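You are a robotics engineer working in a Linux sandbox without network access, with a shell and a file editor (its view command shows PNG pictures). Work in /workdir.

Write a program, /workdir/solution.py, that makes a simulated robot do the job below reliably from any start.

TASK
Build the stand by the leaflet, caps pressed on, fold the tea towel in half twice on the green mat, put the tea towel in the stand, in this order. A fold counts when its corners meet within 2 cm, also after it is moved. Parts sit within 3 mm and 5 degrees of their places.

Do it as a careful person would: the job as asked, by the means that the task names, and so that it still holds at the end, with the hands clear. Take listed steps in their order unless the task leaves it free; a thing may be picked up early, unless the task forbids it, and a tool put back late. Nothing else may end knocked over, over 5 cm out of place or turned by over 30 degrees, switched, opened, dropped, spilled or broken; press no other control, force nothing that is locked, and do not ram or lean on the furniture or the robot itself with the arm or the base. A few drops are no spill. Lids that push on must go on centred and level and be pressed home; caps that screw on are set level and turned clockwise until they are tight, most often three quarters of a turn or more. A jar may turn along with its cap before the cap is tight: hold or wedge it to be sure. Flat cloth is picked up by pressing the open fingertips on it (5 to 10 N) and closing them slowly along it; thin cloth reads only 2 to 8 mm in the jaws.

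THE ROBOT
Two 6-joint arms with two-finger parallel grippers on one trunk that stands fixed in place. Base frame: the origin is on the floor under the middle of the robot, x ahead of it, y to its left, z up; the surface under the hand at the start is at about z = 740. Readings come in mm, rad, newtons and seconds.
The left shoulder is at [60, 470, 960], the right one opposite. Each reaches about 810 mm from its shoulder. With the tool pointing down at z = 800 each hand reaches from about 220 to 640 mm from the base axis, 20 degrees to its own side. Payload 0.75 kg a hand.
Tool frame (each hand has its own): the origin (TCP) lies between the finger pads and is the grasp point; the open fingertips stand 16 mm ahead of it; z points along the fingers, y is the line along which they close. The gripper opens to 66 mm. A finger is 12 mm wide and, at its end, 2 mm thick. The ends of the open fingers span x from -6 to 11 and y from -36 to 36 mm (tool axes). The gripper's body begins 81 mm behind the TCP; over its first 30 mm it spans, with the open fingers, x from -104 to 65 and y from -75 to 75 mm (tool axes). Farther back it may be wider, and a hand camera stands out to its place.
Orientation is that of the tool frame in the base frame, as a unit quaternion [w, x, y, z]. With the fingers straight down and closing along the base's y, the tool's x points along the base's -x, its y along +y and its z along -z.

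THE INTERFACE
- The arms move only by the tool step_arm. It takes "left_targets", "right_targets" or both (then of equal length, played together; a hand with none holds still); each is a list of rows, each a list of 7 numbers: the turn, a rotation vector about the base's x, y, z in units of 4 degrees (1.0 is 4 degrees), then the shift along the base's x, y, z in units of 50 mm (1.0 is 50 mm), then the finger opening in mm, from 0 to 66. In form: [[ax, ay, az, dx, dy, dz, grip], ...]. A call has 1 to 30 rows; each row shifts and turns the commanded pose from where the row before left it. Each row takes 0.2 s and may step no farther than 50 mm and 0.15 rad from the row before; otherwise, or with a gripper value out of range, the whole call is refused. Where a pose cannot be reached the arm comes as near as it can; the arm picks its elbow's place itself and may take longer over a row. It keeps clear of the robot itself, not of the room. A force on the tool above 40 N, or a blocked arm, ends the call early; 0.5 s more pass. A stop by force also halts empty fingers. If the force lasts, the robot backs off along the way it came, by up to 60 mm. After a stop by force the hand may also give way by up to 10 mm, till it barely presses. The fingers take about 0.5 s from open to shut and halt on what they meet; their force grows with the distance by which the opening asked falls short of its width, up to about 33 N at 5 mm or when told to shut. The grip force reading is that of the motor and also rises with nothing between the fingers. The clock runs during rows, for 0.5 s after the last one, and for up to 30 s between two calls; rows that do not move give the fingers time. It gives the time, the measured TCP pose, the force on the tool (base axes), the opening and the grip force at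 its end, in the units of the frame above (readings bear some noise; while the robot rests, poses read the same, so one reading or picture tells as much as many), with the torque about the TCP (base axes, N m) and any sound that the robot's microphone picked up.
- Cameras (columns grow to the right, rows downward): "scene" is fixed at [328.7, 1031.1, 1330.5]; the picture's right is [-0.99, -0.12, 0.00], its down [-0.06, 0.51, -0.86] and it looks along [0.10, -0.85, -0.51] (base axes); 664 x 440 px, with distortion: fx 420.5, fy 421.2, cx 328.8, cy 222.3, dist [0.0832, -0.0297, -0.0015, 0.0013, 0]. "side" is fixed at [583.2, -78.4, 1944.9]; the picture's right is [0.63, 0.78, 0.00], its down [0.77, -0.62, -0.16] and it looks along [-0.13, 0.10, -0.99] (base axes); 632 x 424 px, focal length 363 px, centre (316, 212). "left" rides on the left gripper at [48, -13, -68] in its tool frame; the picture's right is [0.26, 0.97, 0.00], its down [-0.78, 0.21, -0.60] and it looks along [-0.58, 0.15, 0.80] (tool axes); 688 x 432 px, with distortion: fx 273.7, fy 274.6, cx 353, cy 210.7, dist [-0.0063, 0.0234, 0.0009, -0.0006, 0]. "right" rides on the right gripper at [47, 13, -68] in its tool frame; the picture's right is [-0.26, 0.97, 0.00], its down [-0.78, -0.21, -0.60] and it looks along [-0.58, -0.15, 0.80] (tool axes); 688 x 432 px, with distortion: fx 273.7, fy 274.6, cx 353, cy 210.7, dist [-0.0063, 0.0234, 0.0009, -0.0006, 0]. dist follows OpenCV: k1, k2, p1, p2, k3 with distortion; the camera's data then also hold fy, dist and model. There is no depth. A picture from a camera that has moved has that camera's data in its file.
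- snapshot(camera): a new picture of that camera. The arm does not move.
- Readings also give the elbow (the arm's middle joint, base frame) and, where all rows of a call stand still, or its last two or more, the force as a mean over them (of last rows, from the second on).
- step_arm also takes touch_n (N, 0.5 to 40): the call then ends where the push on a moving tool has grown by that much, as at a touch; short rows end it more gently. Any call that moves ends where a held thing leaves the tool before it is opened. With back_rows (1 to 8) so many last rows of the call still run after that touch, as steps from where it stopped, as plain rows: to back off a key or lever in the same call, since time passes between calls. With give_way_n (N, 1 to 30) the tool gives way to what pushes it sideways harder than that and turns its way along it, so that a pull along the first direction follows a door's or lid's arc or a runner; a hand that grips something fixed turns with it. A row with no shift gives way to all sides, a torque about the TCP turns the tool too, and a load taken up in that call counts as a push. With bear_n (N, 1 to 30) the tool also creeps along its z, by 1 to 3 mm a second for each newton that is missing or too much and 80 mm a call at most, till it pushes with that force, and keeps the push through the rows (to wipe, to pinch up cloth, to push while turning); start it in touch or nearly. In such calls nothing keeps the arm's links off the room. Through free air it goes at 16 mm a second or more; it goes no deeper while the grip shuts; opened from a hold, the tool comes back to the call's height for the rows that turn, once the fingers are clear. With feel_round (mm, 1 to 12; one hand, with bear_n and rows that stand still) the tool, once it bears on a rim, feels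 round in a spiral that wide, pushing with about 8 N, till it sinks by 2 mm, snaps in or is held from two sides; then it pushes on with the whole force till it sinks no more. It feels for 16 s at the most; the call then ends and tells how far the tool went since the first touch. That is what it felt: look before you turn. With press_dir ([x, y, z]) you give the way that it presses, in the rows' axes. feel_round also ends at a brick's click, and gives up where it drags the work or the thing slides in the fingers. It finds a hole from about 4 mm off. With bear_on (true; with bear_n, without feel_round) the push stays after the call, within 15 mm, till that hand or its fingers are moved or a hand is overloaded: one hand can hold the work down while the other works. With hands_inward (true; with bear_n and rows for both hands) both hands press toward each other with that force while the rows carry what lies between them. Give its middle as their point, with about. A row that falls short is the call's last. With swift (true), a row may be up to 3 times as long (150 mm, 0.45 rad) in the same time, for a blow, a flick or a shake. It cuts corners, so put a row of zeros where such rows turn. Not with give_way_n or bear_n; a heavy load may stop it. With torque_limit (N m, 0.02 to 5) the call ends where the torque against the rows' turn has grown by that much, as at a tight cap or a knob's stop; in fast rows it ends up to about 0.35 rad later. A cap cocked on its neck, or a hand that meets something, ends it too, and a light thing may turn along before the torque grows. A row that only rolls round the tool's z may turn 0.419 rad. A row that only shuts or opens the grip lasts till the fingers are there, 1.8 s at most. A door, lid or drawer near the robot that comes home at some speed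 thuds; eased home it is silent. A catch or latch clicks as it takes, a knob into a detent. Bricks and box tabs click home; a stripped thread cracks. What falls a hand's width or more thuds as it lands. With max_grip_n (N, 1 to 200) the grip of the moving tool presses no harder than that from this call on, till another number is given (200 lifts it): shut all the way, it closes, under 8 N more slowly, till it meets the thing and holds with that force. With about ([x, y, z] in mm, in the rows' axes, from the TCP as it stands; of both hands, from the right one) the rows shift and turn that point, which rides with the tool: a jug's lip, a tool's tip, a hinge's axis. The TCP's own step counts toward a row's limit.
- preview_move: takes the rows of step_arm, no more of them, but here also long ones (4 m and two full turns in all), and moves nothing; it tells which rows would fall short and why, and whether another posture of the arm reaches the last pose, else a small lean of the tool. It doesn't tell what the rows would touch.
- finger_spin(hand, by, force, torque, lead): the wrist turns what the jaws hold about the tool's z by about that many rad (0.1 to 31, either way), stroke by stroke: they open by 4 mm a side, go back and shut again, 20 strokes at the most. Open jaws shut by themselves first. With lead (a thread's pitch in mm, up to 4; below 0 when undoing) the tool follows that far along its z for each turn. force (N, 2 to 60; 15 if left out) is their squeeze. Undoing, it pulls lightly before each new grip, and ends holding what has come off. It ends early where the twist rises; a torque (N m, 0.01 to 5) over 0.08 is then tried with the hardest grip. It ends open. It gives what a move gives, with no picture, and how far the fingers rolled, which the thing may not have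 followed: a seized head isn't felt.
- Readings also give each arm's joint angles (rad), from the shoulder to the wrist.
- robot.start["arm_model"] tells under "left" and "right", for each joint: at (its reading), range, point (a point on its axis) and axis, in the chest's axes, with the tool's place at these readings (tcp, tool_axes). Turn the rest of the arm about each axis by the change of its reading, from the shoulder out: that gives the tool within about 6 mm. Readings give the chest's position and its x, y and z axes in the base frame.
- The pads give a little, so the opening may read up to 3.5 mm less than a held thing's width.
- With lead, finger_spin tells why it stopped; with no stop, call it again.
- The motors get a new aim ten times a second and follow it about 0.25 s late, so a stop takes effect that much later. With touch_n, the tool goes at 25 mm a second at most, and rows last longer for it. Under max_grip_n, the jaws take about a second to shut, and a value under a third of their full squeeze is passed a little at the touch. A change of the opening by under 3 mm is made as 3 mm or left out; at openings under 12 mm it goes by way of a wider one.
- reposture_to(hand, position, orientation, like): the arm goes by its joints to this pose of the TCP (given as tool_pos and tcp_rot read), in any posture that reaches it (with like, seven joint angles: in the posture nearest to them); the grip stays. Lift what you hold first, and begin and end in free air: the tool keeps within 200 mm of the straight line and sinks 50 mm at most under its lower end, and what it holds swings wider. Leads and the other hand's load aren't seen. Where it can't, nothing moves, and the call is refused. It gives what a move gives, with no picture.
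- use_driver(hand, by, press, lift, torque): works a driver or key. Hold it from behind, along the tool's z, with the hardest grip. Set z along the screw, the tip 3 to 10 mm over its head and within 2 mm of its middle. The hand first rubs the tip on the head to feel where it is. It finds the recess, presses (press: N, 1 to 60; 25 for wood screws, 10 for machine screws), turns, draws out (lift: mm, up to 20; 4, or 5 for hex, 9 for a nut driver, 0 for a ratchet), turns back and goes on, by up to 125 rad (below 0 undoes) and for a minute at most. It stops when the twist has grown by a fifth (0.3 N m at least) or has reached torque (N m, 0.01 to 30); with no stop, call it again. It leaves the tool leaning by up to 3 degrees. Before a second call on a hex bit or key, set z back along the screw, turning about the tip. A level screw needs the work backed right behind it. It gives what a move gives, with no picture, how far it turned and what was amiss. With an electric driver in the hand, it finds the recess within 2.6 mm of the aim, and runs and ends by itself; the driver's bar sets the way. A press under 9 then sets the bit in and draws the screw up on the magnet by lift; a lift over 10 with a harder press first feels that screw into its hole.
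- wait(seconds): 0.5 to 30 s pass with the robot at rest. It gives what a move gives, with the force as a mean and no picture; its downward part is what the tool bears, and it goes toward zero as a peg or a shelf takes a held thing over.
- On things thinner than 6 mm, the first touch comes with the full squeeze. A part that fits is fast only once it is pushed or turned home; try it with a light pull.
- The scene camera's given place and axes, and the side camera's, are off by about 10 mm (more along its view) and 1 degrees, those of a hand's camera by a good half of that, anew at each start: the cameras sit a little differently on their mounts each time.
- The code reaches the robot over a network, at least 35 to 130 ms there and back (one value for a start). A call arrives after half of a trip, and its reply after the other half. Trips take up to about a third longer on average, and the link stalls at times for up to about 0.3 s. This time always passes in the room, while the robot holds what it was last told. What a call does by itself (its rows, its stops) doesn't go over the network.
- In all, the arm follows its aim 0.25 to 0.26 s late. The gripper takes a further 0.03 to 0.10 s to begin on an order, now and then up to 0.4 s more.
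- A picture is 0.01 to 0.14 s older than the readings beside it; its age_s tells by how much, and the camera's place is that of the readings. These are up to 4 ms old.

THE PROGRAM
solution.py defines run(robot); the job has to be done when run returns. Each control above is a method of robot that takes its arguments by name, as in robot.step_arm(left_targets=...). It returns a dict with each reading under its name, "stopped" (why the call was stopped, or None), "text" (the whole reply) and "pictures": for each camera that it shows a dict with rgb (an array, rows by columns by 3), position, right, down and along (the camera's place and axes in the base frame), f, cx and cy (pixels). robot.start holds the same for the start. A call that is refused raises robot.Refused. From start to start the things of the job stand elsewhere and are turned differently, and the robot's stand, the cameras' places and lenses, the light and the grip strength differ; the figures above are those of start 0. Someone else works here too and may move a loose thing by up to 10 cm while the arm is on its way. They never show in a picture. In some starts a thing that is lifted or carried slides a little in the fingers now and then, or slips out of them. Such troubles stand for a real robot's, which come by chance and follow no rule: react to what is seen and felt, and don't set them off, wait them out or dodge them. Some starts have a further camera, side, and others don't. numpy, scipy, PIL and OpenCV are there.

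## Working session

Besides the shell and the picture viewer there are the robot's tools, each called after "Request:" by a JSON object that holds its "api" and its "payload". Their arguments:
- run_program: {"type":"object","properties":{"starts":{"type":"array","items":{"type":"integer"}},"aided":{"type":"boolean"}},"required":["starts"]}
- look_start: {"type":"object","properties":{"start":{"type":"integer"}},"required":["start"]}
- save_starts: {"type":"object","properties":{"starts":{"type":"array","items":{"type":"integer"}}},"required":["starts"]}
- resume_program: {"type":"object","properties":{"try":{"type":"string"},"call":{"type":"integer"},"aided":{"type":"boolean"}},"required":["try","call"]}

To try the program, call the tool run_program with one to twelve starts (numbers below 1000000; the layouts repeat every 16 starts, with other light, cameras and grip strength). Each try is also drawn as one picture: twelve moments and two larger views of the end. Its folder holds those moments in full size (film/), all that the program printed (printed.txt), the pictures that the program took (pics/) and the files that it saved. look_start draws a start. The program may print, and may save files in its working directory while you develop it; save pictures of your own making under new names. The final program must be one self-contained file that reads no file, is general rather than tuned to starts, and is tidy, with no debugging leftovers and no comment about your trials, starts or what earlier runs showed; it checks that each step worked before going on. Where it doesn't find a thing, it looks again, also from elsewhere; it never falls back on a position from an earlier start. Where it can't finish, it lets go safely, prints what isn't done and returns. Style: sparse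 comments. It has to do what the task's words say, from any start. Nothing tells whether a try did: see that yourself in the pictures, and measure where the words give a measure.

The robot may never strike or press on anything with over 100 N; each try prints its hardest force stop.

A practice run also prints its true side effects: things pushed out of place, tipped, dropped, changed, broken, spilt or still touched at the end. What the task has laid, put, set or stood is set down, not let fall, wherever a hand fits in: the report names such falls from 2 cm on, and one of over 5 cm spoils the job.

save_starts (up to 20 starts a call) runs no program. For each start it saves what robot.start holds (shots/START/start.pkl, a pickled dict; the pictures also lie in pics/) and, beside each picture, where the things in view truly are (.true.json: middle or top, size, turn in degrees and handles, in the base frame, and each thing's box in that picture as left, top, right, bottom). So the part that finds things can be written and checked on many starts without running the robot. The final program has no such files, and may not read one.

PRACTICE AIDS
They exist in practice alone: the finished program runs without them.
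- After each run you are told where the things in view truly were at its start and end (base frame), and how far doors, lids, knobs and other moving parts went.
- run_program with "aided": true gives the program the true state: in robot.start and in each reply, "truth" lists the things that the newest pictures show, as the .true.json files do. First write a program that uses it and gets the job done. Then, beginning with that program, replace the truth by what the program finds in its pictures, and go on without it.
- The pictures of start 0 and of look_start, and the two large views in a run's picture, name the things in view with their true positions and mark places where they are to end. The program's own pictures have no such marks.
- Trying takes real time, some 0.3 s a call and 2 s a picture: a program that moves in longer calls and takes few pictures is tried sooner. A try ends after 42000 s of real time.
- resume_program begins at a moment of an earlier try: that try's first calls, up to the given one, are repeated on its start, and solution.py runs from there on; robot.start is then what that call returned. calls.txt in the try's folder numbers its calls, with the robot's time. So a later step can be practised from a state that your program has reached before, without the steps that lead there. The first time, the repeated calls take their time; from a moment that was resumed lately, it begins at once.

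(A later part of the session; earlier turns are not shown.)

```bash
cd /workdir/dev && cat t103.py; cat > t136.py <<'E'
import sys,glob,re,numpy as np,ast
rows=[]
def layers(c):
    return c
for r in sys.argv[1:]:
  for f in sorted(glob.glob(f'../runs/{r}_*/log.txt')):
    s=int(f.split('start')[1].split('/')[0]); rows.append((s%16,s,r))
import subprocess
out=subprocess.run(['python3','t103.py','jogged,stowed,final']+sys.argv[1:],capture_output=True,text=True).stdout.split('\n')
T={0:-8,1:2,6:14,7:20,8:21,9:13,10:1,11:-2,12:11,13:1,14:11,15:-23}
for l in sorted([l for l in out if l],key=lambda l:(int(l[:3])%16,l[:3])): print('%2d'%(int(l[:3])%16),T.get(int(l[:3])%16,''),l)
E
python3 t136.py 144 147 148 149
```

```text
# all stages for a run: RUNS ; prints per peek tag list
import re,sys,glob,numpy as np
tags=sys.argv[1].split(',')
for r in sys.argv[2:]:
  for d in sorted(glob.glob(f'/workdir/runs/{r}*')):
    L=open(d+'/log.txt').read().split('\n'); out=d.split('/')[-1][9:]; f=lambda v:''.join(f'{x:4.0f}' for x in v)
    A=[(i,np.radians(float(l.split(']')[1].split()[0]))) for i,l in enumerate(L) if re.match(r'(OPEN left|INSIDE|CLOSED) \[',l) and not (l.startswith('OPEN') and i<max([0]+[k for k,m in enumerate(L) if m.startswith('FAR [')]))]
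    n=0
    for tag in tags:
        P=[(i,l) for i,l in enumerate(L) if re.match(rf'PEEK \d+ {tag} ',l)]
        if not P: out+=' |'; continue
        i,l=P[-1]; c=np.array(eval(l.split()[3]),float); n+=1
        if tag in('laid1','end'): out+=f" |L{f((c[3]-c[0])[:2])} R{f((c[2]-c[1])[:2])}"; continue
        a=min(A,key=lambda p:abs(p[0]-i))[1] if A else 0
        q=c[[0,3,2,1]]; w=max((np.linalg.norm(q[i]-q[j]),i+1,j+1) for i in range(4) for j in range(i)); q=(q-q[0])[1:]
        s=q[:,0]*np.cos(a)+q[:,1]*np.sin(a); e=-q[:,0]*np.sin(a)+q[:,1]*np.cos(a)
        out+=f" |s{f(s)} e{f(e)} z{q[2,2]:2.0f} w{w[0]:2.0f}:{w[1]}{w[2]}"
    if n: print(out)
 0 -8 272 |s   3   8  -0 e   6  29  20 z15 w30:31 |s  -0   2  -3 e  -4  12  -2 z15 w19:43 |s  -0   1  -5 e  -5  13  11 z 9 w18:32
 0 -8 288 |s   3   9  -3 e   5  22  19 z 9 w23:31 |s  -1  12  -0 e  -5  11   6 z 8 w21:32 |s  -2  11  -1 e  -5  10   6 z 8 w21:32
 0 -8 304 |s  -0   3   1 e  -1   4  -3 z11 w11:41 |s  -3  10  11 e -13  -4 -16 z10 w22:41 |s  -2  12  12 e -10   1  -4 z 9 w18:32
 1 2 273 |s  -0  11   5 e  -4  -6 -11 z11 w17:41 |s -12  -0  -2 e  -9 -12 -22 z10 w24:41 |s -12   1  -1 e  -8  -7 -10 z12 w16:41
 1 2 305 |s   3   7   3 e  -0  -2  -7 z11 w14:41 |s   3   5  12 e  -8 -10 -25 z12 w30:41 |s   0   0  -2 e  -5  -6 -15 z11 w19:41
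 2  258 |s   1  10  -0 e  -0  -3  -8 z12 w14:41 |s  -9   2 -11 e  -5  -9 -20 z13 w26:41 |s  -6   4  -8 e  -4  -4  -5 z10 w14:43
 2  274 |s  -3   1  -2 e   5   9  -1 z12 w13:42 |s  -6 -12 -15 e  -5  -8 -26 z11 w32:41 |s  -3  -2  -2 e   0  -1  -8 z12 w15:41
 2  290 |s  -1   3   1 e   3   4  -5 z11 w12:42 |s   1  -2   7 e -11 -17 -32 z11 w34:41 |s  -5  -6  -7 e  -1  -2 -10 z11 w16:41
 3  259 |s   4   3  -2 e  -3   1  -7 z11 w13:41 |s  -2 -10 -14 e -11  -7 -24 z11 w30:41 |s   2  -7 -10 e  -8  -3 -10 z11 w18:41
 3  275 |s   0  -0  -3 e  -2   3  -9 z11 w15:41 |s  -3  -9 -10 e  -7  -7 -23 z13 w28:41 |s  -1  -4  -7 e  -4  -2  -8 z13 w17:41
 3  291 |s   1   2  -1 e  -2  -1  -7 z12 w14:41 |s  -6  -4  -4 e -11  -9 -21 z13 w25:41 |s  -4  -2  -4 e  -8  -6  -7 z12 w15:41
 4  260 |s  -1   7  -1 e  -1   6  -2 z 6 w11:43 |s  -9   1  -1 e -10  -1 -16 z 9 w18:41 |s  -8   2   0 e -10   1  -4 z13 w15:32
 4  276 |s  10  19  18 e  -4  -2 -10 z 9 w22:41 |s   5  12  11 e  -6  -2 -21 z11 w26:41 |s   5  11   8 e  -7  -3 -10 z18 w22:41
 4  292 |s  -1  -1  -3 e   2  14   8 z10 w15:31 |s   1   1  10 e -12   5  -5 z 9 w18:32 |s  -8   3   3 e  -8   5  -2 z11 w18:32
 5  277 |s   4  12   5 e  -2 -10 -13 z 8 w16:31 |s   2   7   8 e -11 -18 -33 z 6 w35:41 |s   2   9   9 e -10 -17 -34 z 6 w36:41
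 5  293 |s   6  13  11 e  -1  -4  -9 z12 w19:41 |s  -2   3   2 e -10 -17 -27 z13 w30:41 |s  -2   4   3 e  -4  -7 -12 z10 w16:41
 6 14 262 |s  -6   3   6 e   5  20   6 z12 w21:31 |s  -6   2   1 e  -2   4 -12 z13 w18:41 |s  -7   1   4 e  -4   8  -5 z14 w19:32
 6 14 278 |s  -2   6   1 e  -1   3  -7 z 8 w12:43 |s  -9  -4  -8 e  -5  -4 -20 z 9 w24:41 |s  -6  -3  -6 e  -5  -1  -9 z12 w16:41
 6 14 294 |s   5  10  10 e  -0   3  -2 z 8 w13:41 |s  -3   3  -7 e  -7  -2 -13 z10 w18:41 |s  -1   4  -4 e  -6  -1  -7 z11 w14:41
 7 20 263 |s  -0   6  -0 e  -4  -6  -8 z10 w13:41 |s  -7  -4  -9 e -13 -11 -19 z10 w23:41 |s  -5  -2  -7 e -13  -8  -9 z13 w17:41
 7 20 279 |s   4  15   2 e  -1  -8  -8 z 7 w17:31 |s  -6   6  -5 e  -9 -18 -19 z 8 w21:41 |s  -4   9  -2 e  -9 -11 -13 z12 w18:41
 7 20 295 |s   2   7  -4 e   3   3  -4 z13 w15:43 |s  -0   3  -0 e  -6  -6 -21 z-1 w21:41 |s  -2   3  -2 e  -5  -7 -13 z12 w18:41
 8 21 264 |s   3  12   2 e  -1  -4  -8 z11 w14:41 |s  -0  -1 -13 e  -5  -8 -18 z11 w25:41 |s  -0  10   6 e  -2  -2  -9 z13 w17:41
 8 21 296 |s   3  12   5 e  -2  -5  -7 z11 w14:41 |s  -2   1  -2 e -14 -13 -25 z13 w28:41 |s  -2   0  -3 e -12  -6 -10 z13 w16:41
 9 13 265 |s  -2  -2  -1 e  -2   1  -9 z10 w13:41 |s -11   0   1 e  -7  -0 -13 z10 w17:41 |s -10  -0   0 e  -1   2   1 z10 w13:42
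 9 13 281 |s   1   7   5 e  -0  -0  -7 z12 w15:41 |s  -6  -6  -8 e  -8 -10 -25 z11 w28:41 |s  -4  -3  -4 e  -3  -3 -11 z12 w17:41
 9 13 297 |s   3   8   4 e   2  -3  -1 z 7 w 9:31 |s   0   6   3 e  -3  -2 -14 z 9 w17:41 |s  -1   6   5 e  -4  -2  -9 z10 w14:41
10 1 266 |s   3  10   4 e   0   7   3 z 9 w13:31 |s  -2  14  10 e -12  -3 -12 z10 w18:32 |s  -4  12   9 e -12   0  -4 z11 w20:32
10 1 282 |s  -1   4  -4 e  -3  -3  -9 z 8 w13:41 |s  -5  -9 -10 e  -5  -7 -23 z 7 w26:41 |s  -2  -6  -6 e  -3  -2  -7 z 9 w13:41
10 1 298 |s   2   1   1 e  -1   4  -2 z 8 w 8:41 |s  -6 -12 -12 e  -5  -3 -16 z 9 w22:41 |s  -3  -3  -4 e  -4  -3 -10 z 9 w14:41
11 -2 267 |s   2   3  -2 e  -1   4  -8 z 9 w14:43 |s  -3   0  -5 e  -7  -2 -21 z10 w24:41 |s  -2   1  -2 e  -5   1  -6 z10 w12:41
11 -2 283 |s  -2   1  -3 e   2   8  -7 z 5 w16:43 |s  -1  -4   8 e -12  -9 -23 z 7 w25:41 |s  -4   0   6 e  -7  -2 -12 z10 w16:41
11 -2 299 |s   6  10   2 e   3   4  -9 z11 w16:43 |s  -5  -5 -12 e  -7  -5 -25 z12 w30:41 |s  -2  -1   3 e  -2   4  -6 z11 w13:41
12 11 268 |s   3   9  -1 e  -2  -4  -7 z12 w14:41 |s  -7   6   1 e -10 -12 -17 z12 w21:41 |s  -6   9   2 e  -7  -8  -8 z11 w15:32
12 11 284 |s   3  10   4 e  -2  -4  -6 z10 w12:41 |s   2   5  12 e  -9  -7 -18 z11 w24:41 |s  -4  -0  -5 e  -4  -5  -8 z10 w14:41
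13 1 269 |s   9  15   7 e   2  11   5 z12 w20:31 |s   1   3  -1 e  -4  10  -4 z12 w17:43 |s   1   3   1 e  -5  11   7 z 9 w16:32
13 1 285 |s   1   1  -0 e   9   8  -3 z12 w16:42 |s  -5 -16 -16 e  -5  -8 -21 z13 w30:41 |s  -4  -9  -8 e  -3  -4 -11 z11 w17:41
13 1 301 |s  -3   3   0 e   6  10   0 z11 w13:43 |s  -7  -8  -9 e  -4  -2 -22 z12 w27:41 |s  -0  -3  -1 e  -4  -1  -9 z10 w13:41
14 11 270 |s   1   6   4 e  -2  -1  -7 z 9 w12:41 |s  -1   5   4 e  -7  -6 -14 z11 w18:41 |s  -0   7   3 e  -6  -3  -3 z11 w12:41
14 11 286 |s  -5   2  -3 e   6   8   3 z11 w12:41 |s -12   2   0 e  -4  -3 -15 z11 w19:42 |s -12   3   1 e  -5  -2  -7 z11 w16:42
14 11 302 |s   0   1  -7 e   5  13   7 z 8 w14:31 |s  -3  -9  -6 e -11  -6 -26 z10 w29:41 |s  -6  -4  -5 e  -3   5  -7 z12 w15:41
15 -23 271 |s   3  15   7 e   8   9  -0 z11 w18:31 |s  -6   9  -4 e  -3  -1 -16 z10 w20:43 |s -10  -2   1 e  -7   5  -9 z28 w34:32
15 -23 287 |s   9  16   7 e   0   0  -6 z10 w16:31 |s   1   6  -1 e  -9  -9 -21 z11 w24:41 |s   2   6   1 e  -4  -3  -7 z 6 w 9:41
15 -23 303 |s  -0   4   2 e  -2  -0  -6 z10 w12:41 |s  -8  16  16 e -14  -8 -15 z 9 w25:42 |s  -8  15  15 e  -8   1  -1 z11 w26:42
```

```bash
cd /workdir/dev && cat t112.py | head -40; for s in 303 304 302 298; do grep -a -E "^(FOLDED|CLOSED|SCOOP3|INSIDE)|PEEK.*(steered|stow|tidy)" ../runs/149_start$s/log.txt | cut -c1-200; echo; done
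```

```text
# stowed towel in the stand frame: which(0 first,-1 last) RUNS
from lib import *
import re
ims=[];lab=[]; w=int(sys.argv[1])
for d in sorted(sum([glob.glob(f'/workdir/runs/{r}*') for r in sys.argv[2:]],[])):
    if 'INSIDE' not in open(d+'/log.txt').read(): continue
    stand=None; S=[]
    for e in raw_records(d):
        if e[0]=='shot' and e[2]=='stowed': S.append(e)
        if e[0]=='stand': stand=e[2]
    T=raised(stand,6); S=S[:2] if w==0 else S[-2:]
    x,y=np.meshgrid(np.arange(150,-150,-1.25),np.arange(125,-125,-1.25),indexing='ij'); im=None
    for e in S:
        s=shot_of(e); k=lookup(s.rgb*s.clear[...,None],s.project(apply(T,np.stack([x,y,0*x],-1))),cv2.INTER_LINEAR)
        im=k if im is None else np.where(cv2.erode(im.max(2),np.ones((5,5)))[...,None]>0,im,k)
    ims.append(im.copy()); lab.append(d[14:17]+'_'+d.split('start')[1])
grid(ims,cols=7,labels=lab)
FOLDED [393.  12. 741.] -2.0 0.92 moved [3.8  6.42]
PEEK 1001 steered [[490,47,741],[499,42,750],[493,49,745],[491,44,743]] gaps [1,-3,2] [-6,7,-5] second [-9,5,-9] [-2,-5,-2] worst 14
CLOSED [ 513.9  -186.54  741.  ] 39.5 0.57 moved [-6.12 33.12]
SCOOP3 [ 2.2  -4.1  -3.1  15.8  -0.81 -1.84 -0.22]
PEEK 1015 stow [[486,43,741],[497,38,751],[490,45,745],[488,40,743]] gaps [2,-3,2] [-7,7,-6] second [-11,5,-10] [-2,-5,-2] worst 16
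PEEK 1026 stowed [[462,-276,753],[484,-273,762],[478,-269,754],[468,-291,755]] gaps [6,-15,2] [-6,4,-8] second [-22,-3,-9] [-10,-22,1] worst 25
INSIDE [15.72 -6.39] 50.0 72.9 0.85 [ -59.   90.  132.   31. -100.  -44.   91. -103.]
PEEK 1032 tidy [[462,-276,753],[484,-273,762],[478,-269,754],[468,-291,755]] gaps [6,-15,2] [-6,4,-8] second [-22,-3,-9] [-10,-22,1] worst 25
INSIDE [ 14.13 -10.32] 66.0 88.9 0.85 [-85.  62. 115.  58. -87. -78. 113. -82.]
PEEK 1044 tidy [[432,-293,753],[451,-285,762],[445,-283,755],[441,-306,755]] gaps [9,-13,2] [-6,2,-7] second [-19,-8,-9] [-4,-23,0] worst 24

FOLDED [384.  33. 741.] 2.0 0.91 moved [ 2.25 14.36]
PEEK 1103 steered [[469,76,741],[473,72,752],[468,79,745],[469,73,743]] gaps [0,-3,2] [-5,7,-7] second [-4,4,-11] [1,-6,-2] worst 12
CLOSED [ 477.89 -158.31  741.  ] 32.0 0.5 moved [-16.56  37.42]
SCOOP3 [ 1.6  -5.   -2.6  15.3  -5.17 -0.58 -2.24]
PEEK 1114 stow [[470,75,741],[475,71,752],[469,79,745],[470,73,743]] gaps [0,-2,2] [-6,8,-7] second [-5,4,-11] [1,-6,-2] worst 13
PEEK 1125 stowed [[437,-268,753],[456,-264,763],[445,-260,756],[448,-276,755]] gaps [11,-8,2] [-11,4,-7] second [-19,-4,-10] [3,-16,-1] worst 22
INSIDE [16.49 -9.81] 68.0 75.93 0.85 [ -63.   82.  131.   34.  -98.  -53.   96. -102.]
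PEEK 1131 tidy [[437,-268,753],[456,-264,763],[445,-260,756],[448,-276,755]] gaps [11,-8,2] [-11,4,-7] second [-19,-4,-10] [3,-16,-1] worst 22
INSIDE [ 13.93 -13.19] 80.0 87.93 0.86 [-83.  60. 116.  53. -89. -80. 111. -87.]
PEEK 1143 tidy [[419,-285,753],[436,-278,763],[425,-276,756],[431,-291,755]] gaps [12,-6,2] [-11,2,-7] second [-17,-7,-10] [6,-15,-1] worst 21

FOLDED [369.  12. 741.] 2.0 0.9 moved [ 3.79 22.79]
PEEK 1002 steered [[347,25,741],[340,21,749],[339,32,745],[344,25,742]] gaps [-3,0,1] [-1,11,-4] second [7,4,-8] [5,-7,-3] worst 12
CLOSED [ 395.23 -195.52  741.  ] 40.18 0.74 moved [-2.47  0.63]
SCOOP3 [ 2.6   0.9  -1.3  12.8   0.93 -1.25 -0.63]
PEEK 1013 stow [[346,21,741],[341,16,749],[338,28,745],[343,21,742]] gaps [-3,0,1] [-3,12,-4] second [5,5,-8] [5,-7,-3] worst 13
PEEK 1024 stowed [[342,-315,753],[354,-339,763],[339,-325,757],[347,-325,755]] gaps [5,-10,2] [-15,14,-6] second [-12,24,-10] [8,0,-2] worst 29
INSIDE [ 21.07 -16.61] 98.0 86.32 0.85 [-74.  60. 125.  47. -83. -80. 116. -93.]
PEEK 1030 tidy [[342,-315,753],[354,-339,763],[339,-325,757],[347,-325,755]] gaps [5,-10,2] [-15,14,-6] second [-12,24,-10] [8,0,-2] worst 29
INSIDE [14.08 -5.97] 102.0 90.32 0.88 [-86.  63. 114.  65. -86. -77. 114. -75.]
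PEEK 1042 tidy [[329,-313,753],[342,-337,763],[326,-324,757],[334,-323,755]] gaps [5,-10,2] [-16,13,-6] second [-13,24,-10] [8,1,-2] worst 29

FOLDED [381.   9. 741.] 6.0 0.93 moved [ 6.35 24.59]
PEEK 959 steered [[404,-7,741],[410,-13,749],[402,-6,745],[405,-9,743]] gaps [1,-2,2] [-8,7,-4] second [-6,6,-8] [3,-3,-2] worst 12
CLOSED [ 435.86 -240.65  741.  ] 39.56 0.72 moved [-1.52  0.42]
SCOOP3 [ 1.9  -0.7  -0.3  16.4  -1.51 -2.77 -0.66]
PEEK 973 stow [[403,-11,741],[409,-17,749],[401,-9,745],[404,-12,743]] gaps [1,-1,2] [-8,8,-4] second [-6,6,-8] [3,-3,-2] worst 12
PEEK 984 stowed [[369,-336,753],[383,-350,762],[370,-348,761],[373,-343,755]] gaps [4,-7,2] [-13,2,-1] second [-14,14,-9] [3,5,-6] worst 22
INSIDE [ 20.52 -12.81] 82.0 79.78 0.86 [-65.  74. 131.  38. -90. -64. 107. -99.]
PEEK 990 tidy [[369,-336,753],[383,-350,762],[370,-348,761],[373,-343,755]] gaps [4,-7,2] [-13,2,-1] second [-14,14,-9] [3,5,-6] worst 22
INSIDE [14.75 -6.58] 92.0 89.78 0.84 [-85.  64. 115.  63. -86. -76. 114. -77.]
PEEK 1002 tidy [[346,-348,753],[363,-358,762],[351,-359,761],[352,-354,755]] gaps [6,-6,2] [-12,-1,-1] second [-17,10,-9] [1,5,-6] worst 22
```

```bash
cd /workdir/dev && cat > t137.py <<'E'
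import sys,glob,re,numpy as np,subprocess
out=subprocess.run(['python3','t103.py','jogged,stowed']+sys.argv[1:],capture_output=True,text=True).stdout.split('\n')
D={}
for l in out:
    p=re.findall(r's *(-?\d+) +(-?\d+) +(-?\d+) e *(-?\d+) +(-?\d+) +(-?\d+)',l)
    if len(p)==2: D[int(l[:3])]=np.array(p[1],int)-np.array(p[0],int)
rows=[]
for r in sys.argv[1:]:
  for f in sorted(glob.glob(f'../runs/{r}_*/log.txt')):
    s=int(f.split('start')[1].split('/')[0])
    if s not in D: continue
    L=open(f,errors='ignore').read().split('\n')
    c=[l for l in L if l.startswith('CLOSED')]; sc=[l for l in L if l.startswith('SCOOP3')]; ins=[l for l in L if l.startswith('INSIDE')][0]
    n=lambda l:[float(x) for x in re.findall(r'-?\d+\.?\d*',l[6:])]
    a,b,i=n(c[-1]),n(sc[-1]),n(ins)
    rows.append((D[s][1],f'{s} L{s%16:<2} d{D[s]} n{len(c)} share{a[4]:.2f} moved {a[5]:5.0f}{a[6]:5.0f} w{b[0]} tip{b[4]:5.1f}{b[5]:5.1f}{b[6]:5.1f} in {i[0]:4.0f}{i[1]:4.0f}{i[3]:4.0f}'))
for _,r in sorted(rows): print(r)
E
python3 t137.py 144 147 148 149; python3 - <<'E'
import sys; sys.path.insert(0,'.')
from lib import *
ims=[];lab=[]
for s in (303,304,302,298):
    S=[e for e in raw_records(f'/workdir/runs/149_start{s}') if e[0]=='shot' and e[2]=='closed']
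    ims.append(shot_of(S[-1]).rgb); lab.append(s)
grid(ims,labels=lab,scale=0.8)
E
```

```text
285 L13 d[ -6 -17 -16 -14 -16 -18] n1 share0.76 moved   -10   28 w1.7 tip  2.3 -2.9 -0.6 in   24  -3  81
299 L11 d[-11 -15 -14 -10  -9 -16] n1 share0.88 moved    -8   23 w4.3 tip  1.5 -3.3 -1.0 in   18  -5  76
259 L3  d[ -6 -13 -12  -8  -8 -17] n1 share0.75 moved   -10   24 w1.6 tip  1.7 -2.9 -0.4 in   25 -11  81
264 L8  d[ -3 -13 -15  -4  -4 -10] n1 share0.77 moved    -2    2 w1.6 tip -0.0 -4.4 -2.0 in   20  -7  83
274 L2  d[ -3 -13 -13 -10 -17 -25] n1 share0.75 moved    -7   25 w3.1 tip -0.2 -0.2 -0.8 in   25  -7  78
281 L9  d[ -7 -13 -13  -8 -10 -18] n1 share0.54 moved    -5   31 w2.1 tip  0.7 -2.0 -0.3 in   23  -9  80
282 L10 d[ -4 -13  -6  -2  -4 -14] n4 share0.59 moved    -3    7 w3.5 tip  6.6 -4.2  1.2 in   29 -22  90
298 L10 d[ -8 -13 -13  -4  -7 -14] n1 share0.72 moved    -2    0 w1.9 tip -1.5 -2.8 -0.7 in   21 -13  80
269 L13 d[ -8 -12  -8  -6  -1  -9] n1 share0.86 moved    -4   -6 w3.1 tip -1.6 -1.2  0.0 in   12  -6  78
273 L1  d[-12 -11  -7  -5  -6 -11] n1 share0.67 moved    -1    1 w1.8 tip -0.4 -3.0 -1.1 in   18  -6  77
296 L8  d[ -5 -11  -7 -12  -8 -18] n1 share0.60 moved    -2    8 w2.1 tip -0.9 -1.2 -1.1 in   22  -2  80
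301 L13 d[ -4 -11  -9 -10 -12 -22] n1 share0.74 moved    -4   -1 w1.7 tip -0.4 -4.0 -1.1 in   23 -11  79
263 L7  d[ -7 -10  -9  -9  -5 -11] n1 share0.72 moved    -2    4 w2.2 tip -0.1 -1.4 -1.2 in   15 -12  75
278 L6  d[ -7 -10  -9  -4  -7 -13] n1 share0.62 moved    -6    7 w1.8 tip  0.7 -1.9 -1.5 in   20  -7  82
287 L15 d[ -8 -10  -8  -9  -9 -15] n1 share0.81 moved    -7   34 w1.6 tip -0.6 -1.7 -0.9 in   19  -5  77
293 L5  d[ -8 -10  -9  -9 -13 -18] n1 share0.55 moved     1    6 w1.8 tip -0.2  0.8 -0.2 in   18  -1  72
302 L14 d[ -3 -10   1 -16 -19 -33] n1 share0.74 moved    -2    1 w2.6 tip  0.9 -1.2 -0.6 in   21 -17  86
275 L3  d[ -3  -9  -7  -5 -10 -14] n1 share0.83 moved   -17   28 w4.6 tip  3.4 -2.3 -0.2 in   21  -5  77
279 L7  d[-10  -9  -7  -8 -10 -11] n1 share0.66 moved     0    7 w1.7 tip -1.1 -1.4 -1.6 in   17  -6  77
258 L2  d[-10  -8 -11  -5  -6 -12] n1 share0.71 moved     2    3 w1.7 tip  2.5 -3.0 -0.3 in   15  -8  77
276 L4  d[ -5  -7  -7  -2   0 -11] n1 share0.81 moved    -6   21 w4.0 tip  0.9 -1.5 -0.7 in   22  -8  88
294 L6  d[ -8  -7 -17  -7  -5 -11] n1 share0.85 moved     4   -4 w3.8 tip -0.4 -1.3 -1.2 in   23  -6  84
260 L4  d[ -8  -6   0  -9  -7 -14] n1 share0.64 moved    -7   22 w1.9 tip  5.5 -2.9  0.4 in   19  -8  80
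271 L15 d[ -9  -6 -11 -11 -10 -16] n1 share0.84 moved    -2   30 w2.7 tip -1.4 -1.4 -1.0 in    8 -19  90
272 L0  d[ -3  -6  -3 -10 -17 -22] n1 share0.89 moved   -10   24 w8.0 tip -0.6 -3.0 -1.9 in   16  -4  75
291 L3  d[ -7  -6  -3  -9  -8 -14] n1 share0.70 moved   -17   32 w3.2 tip  0.3 -2.9 -0.8 in   19 -11  79
277 L5  d[ -2  -5   3  -9  -8 -20] n3 share0.46 moved     5   24 w3.6 tip  4.6 -3.7  0.7 in   28  -9  80
283 L11 d[  1  -5  11 -14 -17 -16] n1 share0.83 moved   -12   26 w2.1 tip -2.3 -0.9 -0.8 in   18 -12  79
284 L12 d[ -1  -5   8  -7  -3 -12] n1 share0.73 moved     1    2 w1.8 tip -0.3 -3.0 -2.1 in   17  -7  82
290 L2  d[  2  -5   6 -14 -21 -27] n1 share0.84 moved    -6   24 w2.9 tip -1.1 -0.5 -0.7 in   22 -14  81
295 L7  d[ -2  -4   4  -9  -9 -17] n1 share0.89 moved    -0   -2 w1.5 tip  0.5 -3.0 -2.0 in   19  -1  76
267 L11 d[ -5  -3  -3  -6  -6 -13] n1 share0.70 moved    -8   28 w2.4 tip  0.6 -2.3 -0.6 in   24  21  90
268 L12 d[-10  -3   2  -8  -8 -10] n1 share0.61 moved    -2    8 w1.2 tip -1.1 -2.6 -2.0 in   20  -7  84
297 L9  d[ -3  -2  -1  -5   1 -13] n1 share0.52 moved     4   24 w1.5 tip  0.4 -1.6  0.0 in   18  -4  78
305 L1  d[  0  -2   9  -8  -8 -18] n1 share0.66 moved     0    6 w1.7 tip  0.2 -3.8 -0.8 in   18  -6  77
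262 L6  d[  0  -1  -5  -7 -16 -18] n1 share0.82 moved   -17    2 w1.7 tip -1.4 -2.1 -1.8 in   16   2  74
270 L14 d[-2 -1  0 -5 -5 -7] n1 share0.62 moved     0    3 w2.8 tip -1.1 -0.1 -0.8 in   24  -2  77
286 L14 d[ -7   0   3 -10 -11 -18] n1 share0.67 moved     1    3 w1.9 tip -2.6 -0.7 -1.1 in   19 -10  80
265 L9  d[-9  2  2 -5 -1 -4] n2 share0.51 moved    -0   31 w1.8 tip  1.4 -3.8  0.0 in   18 -16  86
292 L4  d[  2   2  13 -14  -9 -13] n1 share0.55 moved   -13   34 w2.9 tip -1.1 -1.5 -1.0 in   13 -14  82
288 L0  d[ -4   3   3 -10 -11 -13] n1 share0.56 moved   -10   32 w1.8 tip -3.1 -1.2 -2.5 in   14 -10  79
266 L10 d[ -5   4   6 -12 -10 -15] n1 share0.62 moved    -5   28 w1.8 tip -0.5 -2.8  0.1 in   18  -6  81
304 L0  d[ -3   7  10 -12  -8 -13] n1 share0.50 moved   -17   37 w1.6 tip -5.2 -0.6 -2.2 in   16 -10  76
303 L15 d[ -8  12  14 -12  -8  -9] n1 share0.57 moved    -6   33 w2.2 tip -0.8 -1.8 -0.2 in   16  -6  73
```

View /workdir/view/a.png

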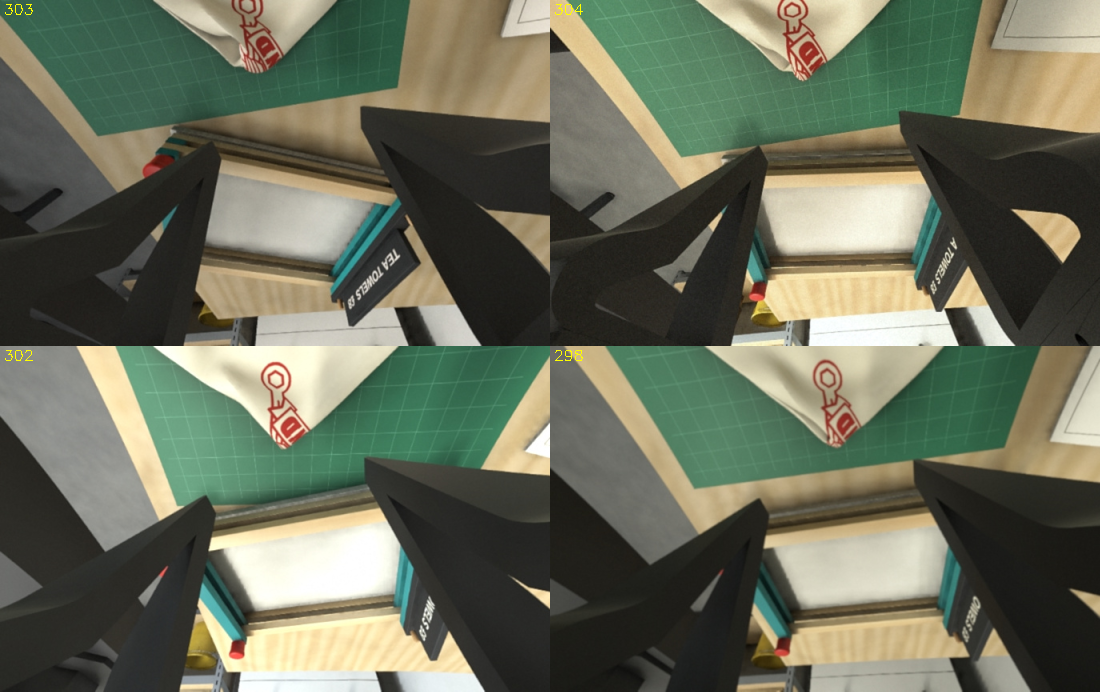

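```bash
cd /workdir/dev && python3 - <<'E'
import glob,re,numpy as np
for f in sorted(glob.glob('../runs/14[89]_*/log.txt')):
    out=f[12:20]; 
    for l in open(f,errors='ignore'):
        if l.startswith('FOLDED'): out+=' | steer'
        elif l.startswith('INSIDE'): out+=' | tidy'
        elif l.startswith('OPEN right'): break
        elif l.startswith('   drag') and 'steer' in out:
            v=[float(x) for x in re.search(r'\[(.*?)\]',l)[1].split()]; out+=' (%d,%d)'%tuple(v[:2])
    print(out)
E
```

```text
start282 | steer (17,-14) (5,-4) | tidy (-2,7) (0,3) | tidy
start283 | steer (21,-18) (21,-18) | tidy (0,5) (0,5) | tidy
start284 | steer (12,-12) (5,-2) | tidy (0,1) (0,1) | tidy
start285 | steer (18,-16) (18,-16) | tidy (0,1) (0,1) | tidy
start286 | steer (12,-12) (4,-3) | tidy (-1,4) (-1,4) | tidy
start287 | steer (21,-23) (21,-23) | tidy (1,2) (1,2) | tidy
start288 | steer (23,-22) (23,-22) | tidy (2,5) (2,5) | tidy
start289
start290 | steer (17,-18) (17,-18) | tidy (0,8) (0,7) | tidy
start291 | steer (20,-14) (20,-14) | tidy (0,5) (0,4) | tidy
start292 | steer (18,-17) (18,-17) | tidy (3,6) (2,6) | tidy
start293 | steer (14,-15) (2,-7) | tidy (3,1) (3,1) | tidy
start294 | steer (15,-13) (6,-4) | tidy (-3,0) (-1,0) | tidy
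start295 | steer (9,-10) (3,0) | tidy (2,-1) (3,-1) | tidy
start296 | steer (8,-10) (4,-4) | tidy (-2,-3) (0,-2) | tidy
start297 | steer (20,-15) (20,-15) | tidy (2,1) (2,1) | tidy
start298 | steer (14,-16) (5,-3) | tidy (-2,7) (-1,5) | tidy
start299 | steer (23,-17) (23,-17) | tidy (2,4) (2,4) | tidy
start300
start301 | steer (12,-14) (5,-3) | tidy (-1,6) (0,5) | tidy
start302 | steer (13,-15) (3,-2) | tidy (-4,9) (-1,4) | tidy
start303 | steer (20,-20) (20,-20) | tidy (5,3) (2,2) | tidy
start304 | steer (24,-19) (24,-19) | tidy (1,5) (1,5) | tidy
start305 | steer (16,-12) (2,-1) | tidy (0,3) (0,3) | tidy
```

```bash
cd /workdir && cat dev/e66.py; grep -a CHECKPOINT runs/149_start303/log.txt | tail -7;  grep -a CHECKPOINT runs/149_start304/log.txt | tail -4; df -h /workdir | tail -1; du -sh runs
```

```text
FROM = (144, 'smoothing the hem')
def run(robot):
    try:
        run, tag = FROM
        call = [int(l.split(' t ')[0].split()[-1]) for l in open(f'/workdir/runs/{run:03d}_start{start_number()}/log.txt') if l.startswith('CHECKPOINT ' + tag)][0]
        job = restored(Job, robot, run, call)
        for arm in job.arms: job.aim_at(arm, arm.aim)
        steps = job.steps()
        job.work(steps[[name for name, _ in steps].index(tag) + 1:] + [('final', lambda: (peek(job, 'final'), None)[1])])
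    except Exception:
        say(traceback.format_exc())
CHECKPOINT the first fold 888 t 1552.3
CHECKPOINT the second fold 919 t 1600.8
CHECKPOINT smoothing the hem 946 t 1646.2
CHECKPOINT matching the corners 986 t 1702.6
CHECKPOINT putting the towel in the stand 1026 t 1778.8
CHECKPOINT tidying it there 1073 t 1848.3
CHECKPOINT final 1074 t 1848.3
CHECKPOINT matching the corners 1088 t 1786.0
CHECKPOINT putting the towel in the stand 1125 t 1852.1
CHECKPOINT tidying it there 1175 t 1919.9
CHECKPOINT final 1176 t 1919.9
/dev/vda        252G  9.3G   72G  12% /
7.6G	runs
```

```bash
cd /workdir && python3 - <<'E'
exec(open('dev/ed.py').read())
sub('src/h_towel.py',("if 3 < norm(short) < 25:","if 3 < norm(short) < 3.3 * force:"))
sub('src/g_build.py',
("""        self.check_stand(bar, held)
""","""        if bar is not BOARD:
            self.lift_inward(arm)
        self.check_stand(bar, held)
"""),
("""        held = self.take_upright_cap(arm, self.upright_cap(arm, self.pass_cap()))
""","""        held = self.take_upright_cap(arm, self.upright_cap(arm, self.pass_cap()))
        self.lift_inward(arm)
"""),
("""    def wiggle(self""","""    def lift_inward(self, arm):
        \"\"\"Lifts a part away from the table's edge, so that it stays on the table if it falls.\"\"\"
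        self.move(arm, raised(arm.goal, 15), frame([self.mat[0, 3] - 50, arm.goal[1, 3], CLEAR], arm.goal[:3, :3]))

    def wiggle(self"""))
E
cat > dev/e67.py <<'E'
FROM = (149, 'matching the corners')
def run(robot):
    try:
        run, tag = FROM
        call = [int(l.split(' t ')[0].split()[-1]) for l in open(f'/workdir/runs/{run:03d}_start{start_number()}/log.txt') if l.startswith('CHECKPOINT ' + tag)][0]
        job = restored(Job, robot, run, call)
        for arm in job.arms: job.aim_at(arm, arm.aim)
        say('OPEN left [0 0]', float(deg(bearing(job.folded[:, 0])))); peek(job, 'jogged')
        for _ in range(12): say('')
        move = job.move
        def watched(arm, *poses, **k):
            move(arm, *poses, **k)
            if arm.grip == 0 and arm.opening > 1: peek(job, 'way')
        job.move = watched
        job.work([('stow', job.stow), ('find', job.find_stowed)])
    except Exception:
        say(traceback.format_exc())
E
python3 dev/build.py dev/devtools.py dev/e67.py
```

```text
(no output)
```

Request:
{"api": "resume_program", "payload": {"try": "149_start303", "call": 986, "aided": true}}

```text
start 303: the program ran to its end; ended at 1782 s after 50 calls; force stops 0; side effects: none; picture: runs/150_start303/film.png
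truly, at the start (base frame, mm): stand middle [499.0, -368.0, 779.0], turned -113.0 degrees; long slat middle [344.0, 441.0, 754.0], turned -88.0 degrees; long slat middle [387.0, 443.0, 754.0], turned -88.0 degrees; long slat middle [429.0, 444.0, 754.0], turned -88.0 degrees; long slat middle [472.0, 445.0, 754.0], turned -88.0 degrees; short slat middle [514.0, 486.0, 754.0], turned -88.0 degrees; short slat middle [557.0, 487.0, 754.0], turned -88.0 degrees; short slat middle [604.0, 345.0, 754.0], turned -86.0 degrees; short slat middle [642.0, 490.0, 754.0], turned -88.0 degrees; price board middle [499.0, -368.0, 778.0], turned -113.0 degrees; dowel cap middle [540.0, 296.0, 758.0], turned -163.0 degrees; dowel cap middle [734.0, 379.0, 749.0], turned -129.0 degrees; tea towel middle [481.0, -11.0, 741.0], its own corners [[366.0, 214.0, 741.0], [316.0, -185.0, 741.0], [590.0, -229.0, 741.0], [640.0, 169.0, 741.0]], 100% lying open; green mat top [485.0, 30.0, 740.0], turned -90.0 degrees; stand top [499.0, -368.0, 752.0], turned -113.0 degrees; slat board middle [494.0, 446.0, 744.0], turned -88.0 degrees
truly, at the end (base frame, mm): stand middle [497.0, -371.0, 779.0], turned -113.0 degrees; long slat middle [459.0, -462.0, 757.0], turned 157.0 degrees; long slat middle [537.0, -278.0, 757.0], turned 157.0 degrees; long slat middle [459.0, -463.0, 779.0], turned 157.0 degrees; long slat middle [537.0, -278.0, 779.0], turned 157.0 degrees; short slat middle [617.0, -422.0, 768.0], turned -113.0 degrees; short slat middle [377.0, -319.0, 768.0], turned -113.0 degrees; short slat middle [617.0, -421.0, 790.0], turned -113.0 degrees; short slat middle [377.0, -319.0, 790.0], turned -113.0 degrees; price board middle [616.0, -422.0, 822.0], turned -113.0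 degrees; dowel cap middle [339.0, -412.0, 806.0], turned 124.0 degrees; dowel cap middle [417.0, -228.0, 806.0], turned 167.0 degrees; tea towel middle [505.0, -386.0, 759.0], its own corners [[449.0, -281.0, 753.0], [468.0, -281.0, 762.0], [461.0, -277.0, 757.0], [455.0, -295.0, 755.0]], 27% lying open; green mat top [485.0, 30.0, 740.0], turned -90.0 degrees; stand top [497.0, -371.0, 752.0], turned -113.0 degrees; slat board middle [494.0, 446.0, 744.0], turned -88.0 degrees
```

```bash
cd /workdir/dev; cat > t138.py <<'E'
# stow sequence from the scene camera
from lib import *
import subprocess
for r in sys.argv[1:]: print(subprocess.run(['python3','t103.py','jogged,steered,stowed',r],capture_output=True,text=True).stdout.strip())
ims=[];lab=[]
for r in sys.argv[1:]:
    d=glob.glob(f'/workdir/runs/{r}*')[0]
    print(*[l.strip()[:150] for l in open(d+'/log.txt') if l.startswith(('CLOSED','SCOOP3','INSIDE','TROUBLE','Traceback'))],sep='\n')
    for e in raw_records(d):
        if e[0]=='peek' and e[1] in('steered','way','stowed'):
            im=cv2.imdecode(e[3],1)[...,::-1]
            ims.append(cv2.resize(im[150:240,250:370],None,fx=3,fy=3,interpolation=cv2.INTER_CUBIC) if e[2]=='scene' else cv2.resize(im[:,56:632],(360,270),interpolation=cv2.INTER_AREA)); lab.append(r+e[1])
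        if e[0]=='shot' and e[2] in('closed','stowed'): ims.append(cv2.resize(shot_of(e).rgb[:270,164:524],(360,270))); lab.append(r+e[2])
grid(ims,cols=4,labels=lab)
E
python3 t138.py 150
```

```text
303 |s  -0   4   2 e  -2  -0  -6 z10 w12:41 |s  -1   2   3 e  -3  -1  -9 z10 w14:41 |s  -4  12  15 e -15  -5 -12 z 9 w21:41
CLOSED [ 537.81 -207.47  741.  ] 39.5 0.6 moved [1.3  2.61]
SCOOP3 [ 1.4   1.7   0.9  14.8  -0.28 -0.61 -0.2 ]
Traceback (most recent call last):
```

View /workdir/view/a.png

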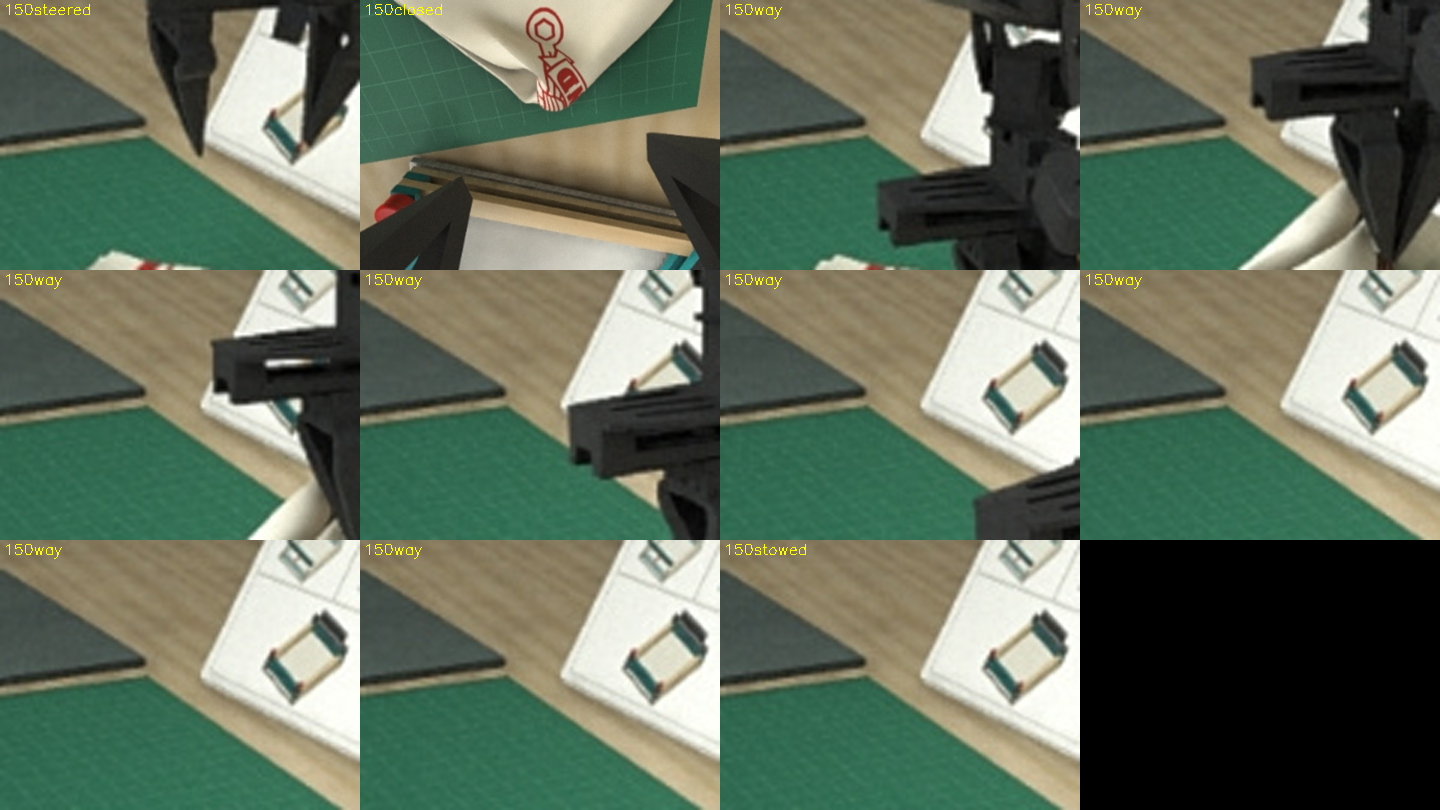

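```bash
cd /workdir && tail -8 runs/150_start303/log.txt | cut -c1-200
```

```text
  File "solution.py", line 2458, in work
    checkpoint(self, name)  #dev
    ~~~~~~~~~~^^^^^^^^^^^^
  File "solution.py", line 2494, in checkpoint
    pickle.dump(state, open(f'state_{job.calls}.pkl', 'wb')); say('CHECKPOINT', tag, job.calls, 't', job.clock)
    ~~~~~~~~~~~^^^^^^^^^^^^^^^^^^^^^^^^^^^^^^^^^^^^^^^^^^^^^
AttributeError: Can't get local object 'run.<locals>.watched'
```

```bash
cd /workdir/dev && cat > t139.py <<'E'
# folded towel before the stow and after it, rectified: RUN_start ...
from lib import *
import re
ims=[];lab=[];after=[]
def rect(S,T):
    x,y=np.meshgrid(np.arange(-90,90,1.0),np.arange(125,-125,-1.0)); im=None
    for e in S:
        s=shot_of(e); k=lookup(s.rgb*s.clear[...,None],s.project(apply(T,np.stack([x,y,0*x],-1))),cv2.INTER_LINEAR)
        im=k if im is None else np.where(cv2.erode(im.max(2),np.ones((5,5)))[...,None]>0,im,k)
    return im.copy()
for a in sys.argv[1:]:
    d=sorted(glob.glob(f'/workdir/runs/14[4-9]_start{a}') or glob.glob(f'/workdir/runs/{a}*'))[-1]; L=open(d+'/log.txt',errors='ignore').read().split('\n')
    n=lambda l:[float(x) for x in re.findall(r'-?\d+\.?\d*',l[6:])]
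    f=n([l for l in L if l.startswith('FOLDED')][0]); i=n([l for l in L if l.startswith('INSIDE')][0])
    S=[];Q=[];stand=None
    try:
      for e in raw_records(d):
        if e[0]=='shot' and e[2]=='folded': S.append(e)
        if e[0]=='shot' and e[2]=='stowed': Q.append(e)
        if e[0]=='stand' and not Q: stand=e[2]
    except Exception: continue
    if not Q: continue
    ims.append(rect(S[:2],frame([f[0],f[1],745],rz(rad(f[3]))))); lab.append(a)
    after.append(rect(Q[:2],stand@frame([i[0],i[1],5],rz(rad(i[3])))))
grid(ims+after,cols=len(ims),labels=lab+lab)
E
python3 t139.py 303 304 266 288 292 265 286 270 && cp ../view/a.png ../view/b.png && python3 t139.py 285 299 259 264 274 281 298 301
```

```text
Traceback (most recent call last):
  File "/workdir/dev/t139.py", line 14, in <module>
    f=n([l for l in L if l.startswith('FOLDED')][0]); i=n([l for l in L if l.startswith('INSIDE')][0])
        ~~~~~~~~~~~~~~~~~~~~~~~~~~~~~~~~~~~~~~~~^^^
IndexError: list index out of range
```

```bash
cd /workdir/dev && sed -i 's/14\[4-9\]_start/14[4789]_start/' t139.py && python3 t139.py 303 304 266 288 292 265 286 270 && cp ../view/a.png ../view/b.png && python3 t139.py 285 299 259 264 274 281 298 301 && python3 -c "
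import cv2,numpy as np
a,b=cv2.imread('../view/a.png'),cv2.imread('../view/b.png'); W=max(a.shape[1],b.shape[1]); p=lambda i:np.pad(i,((0,6),(0,W-i.shape[1]),(0,0))); cv2.imwrite('../view/a.png',np.vstack([p(b),p(a)]))"
```

```text
(no output)
```

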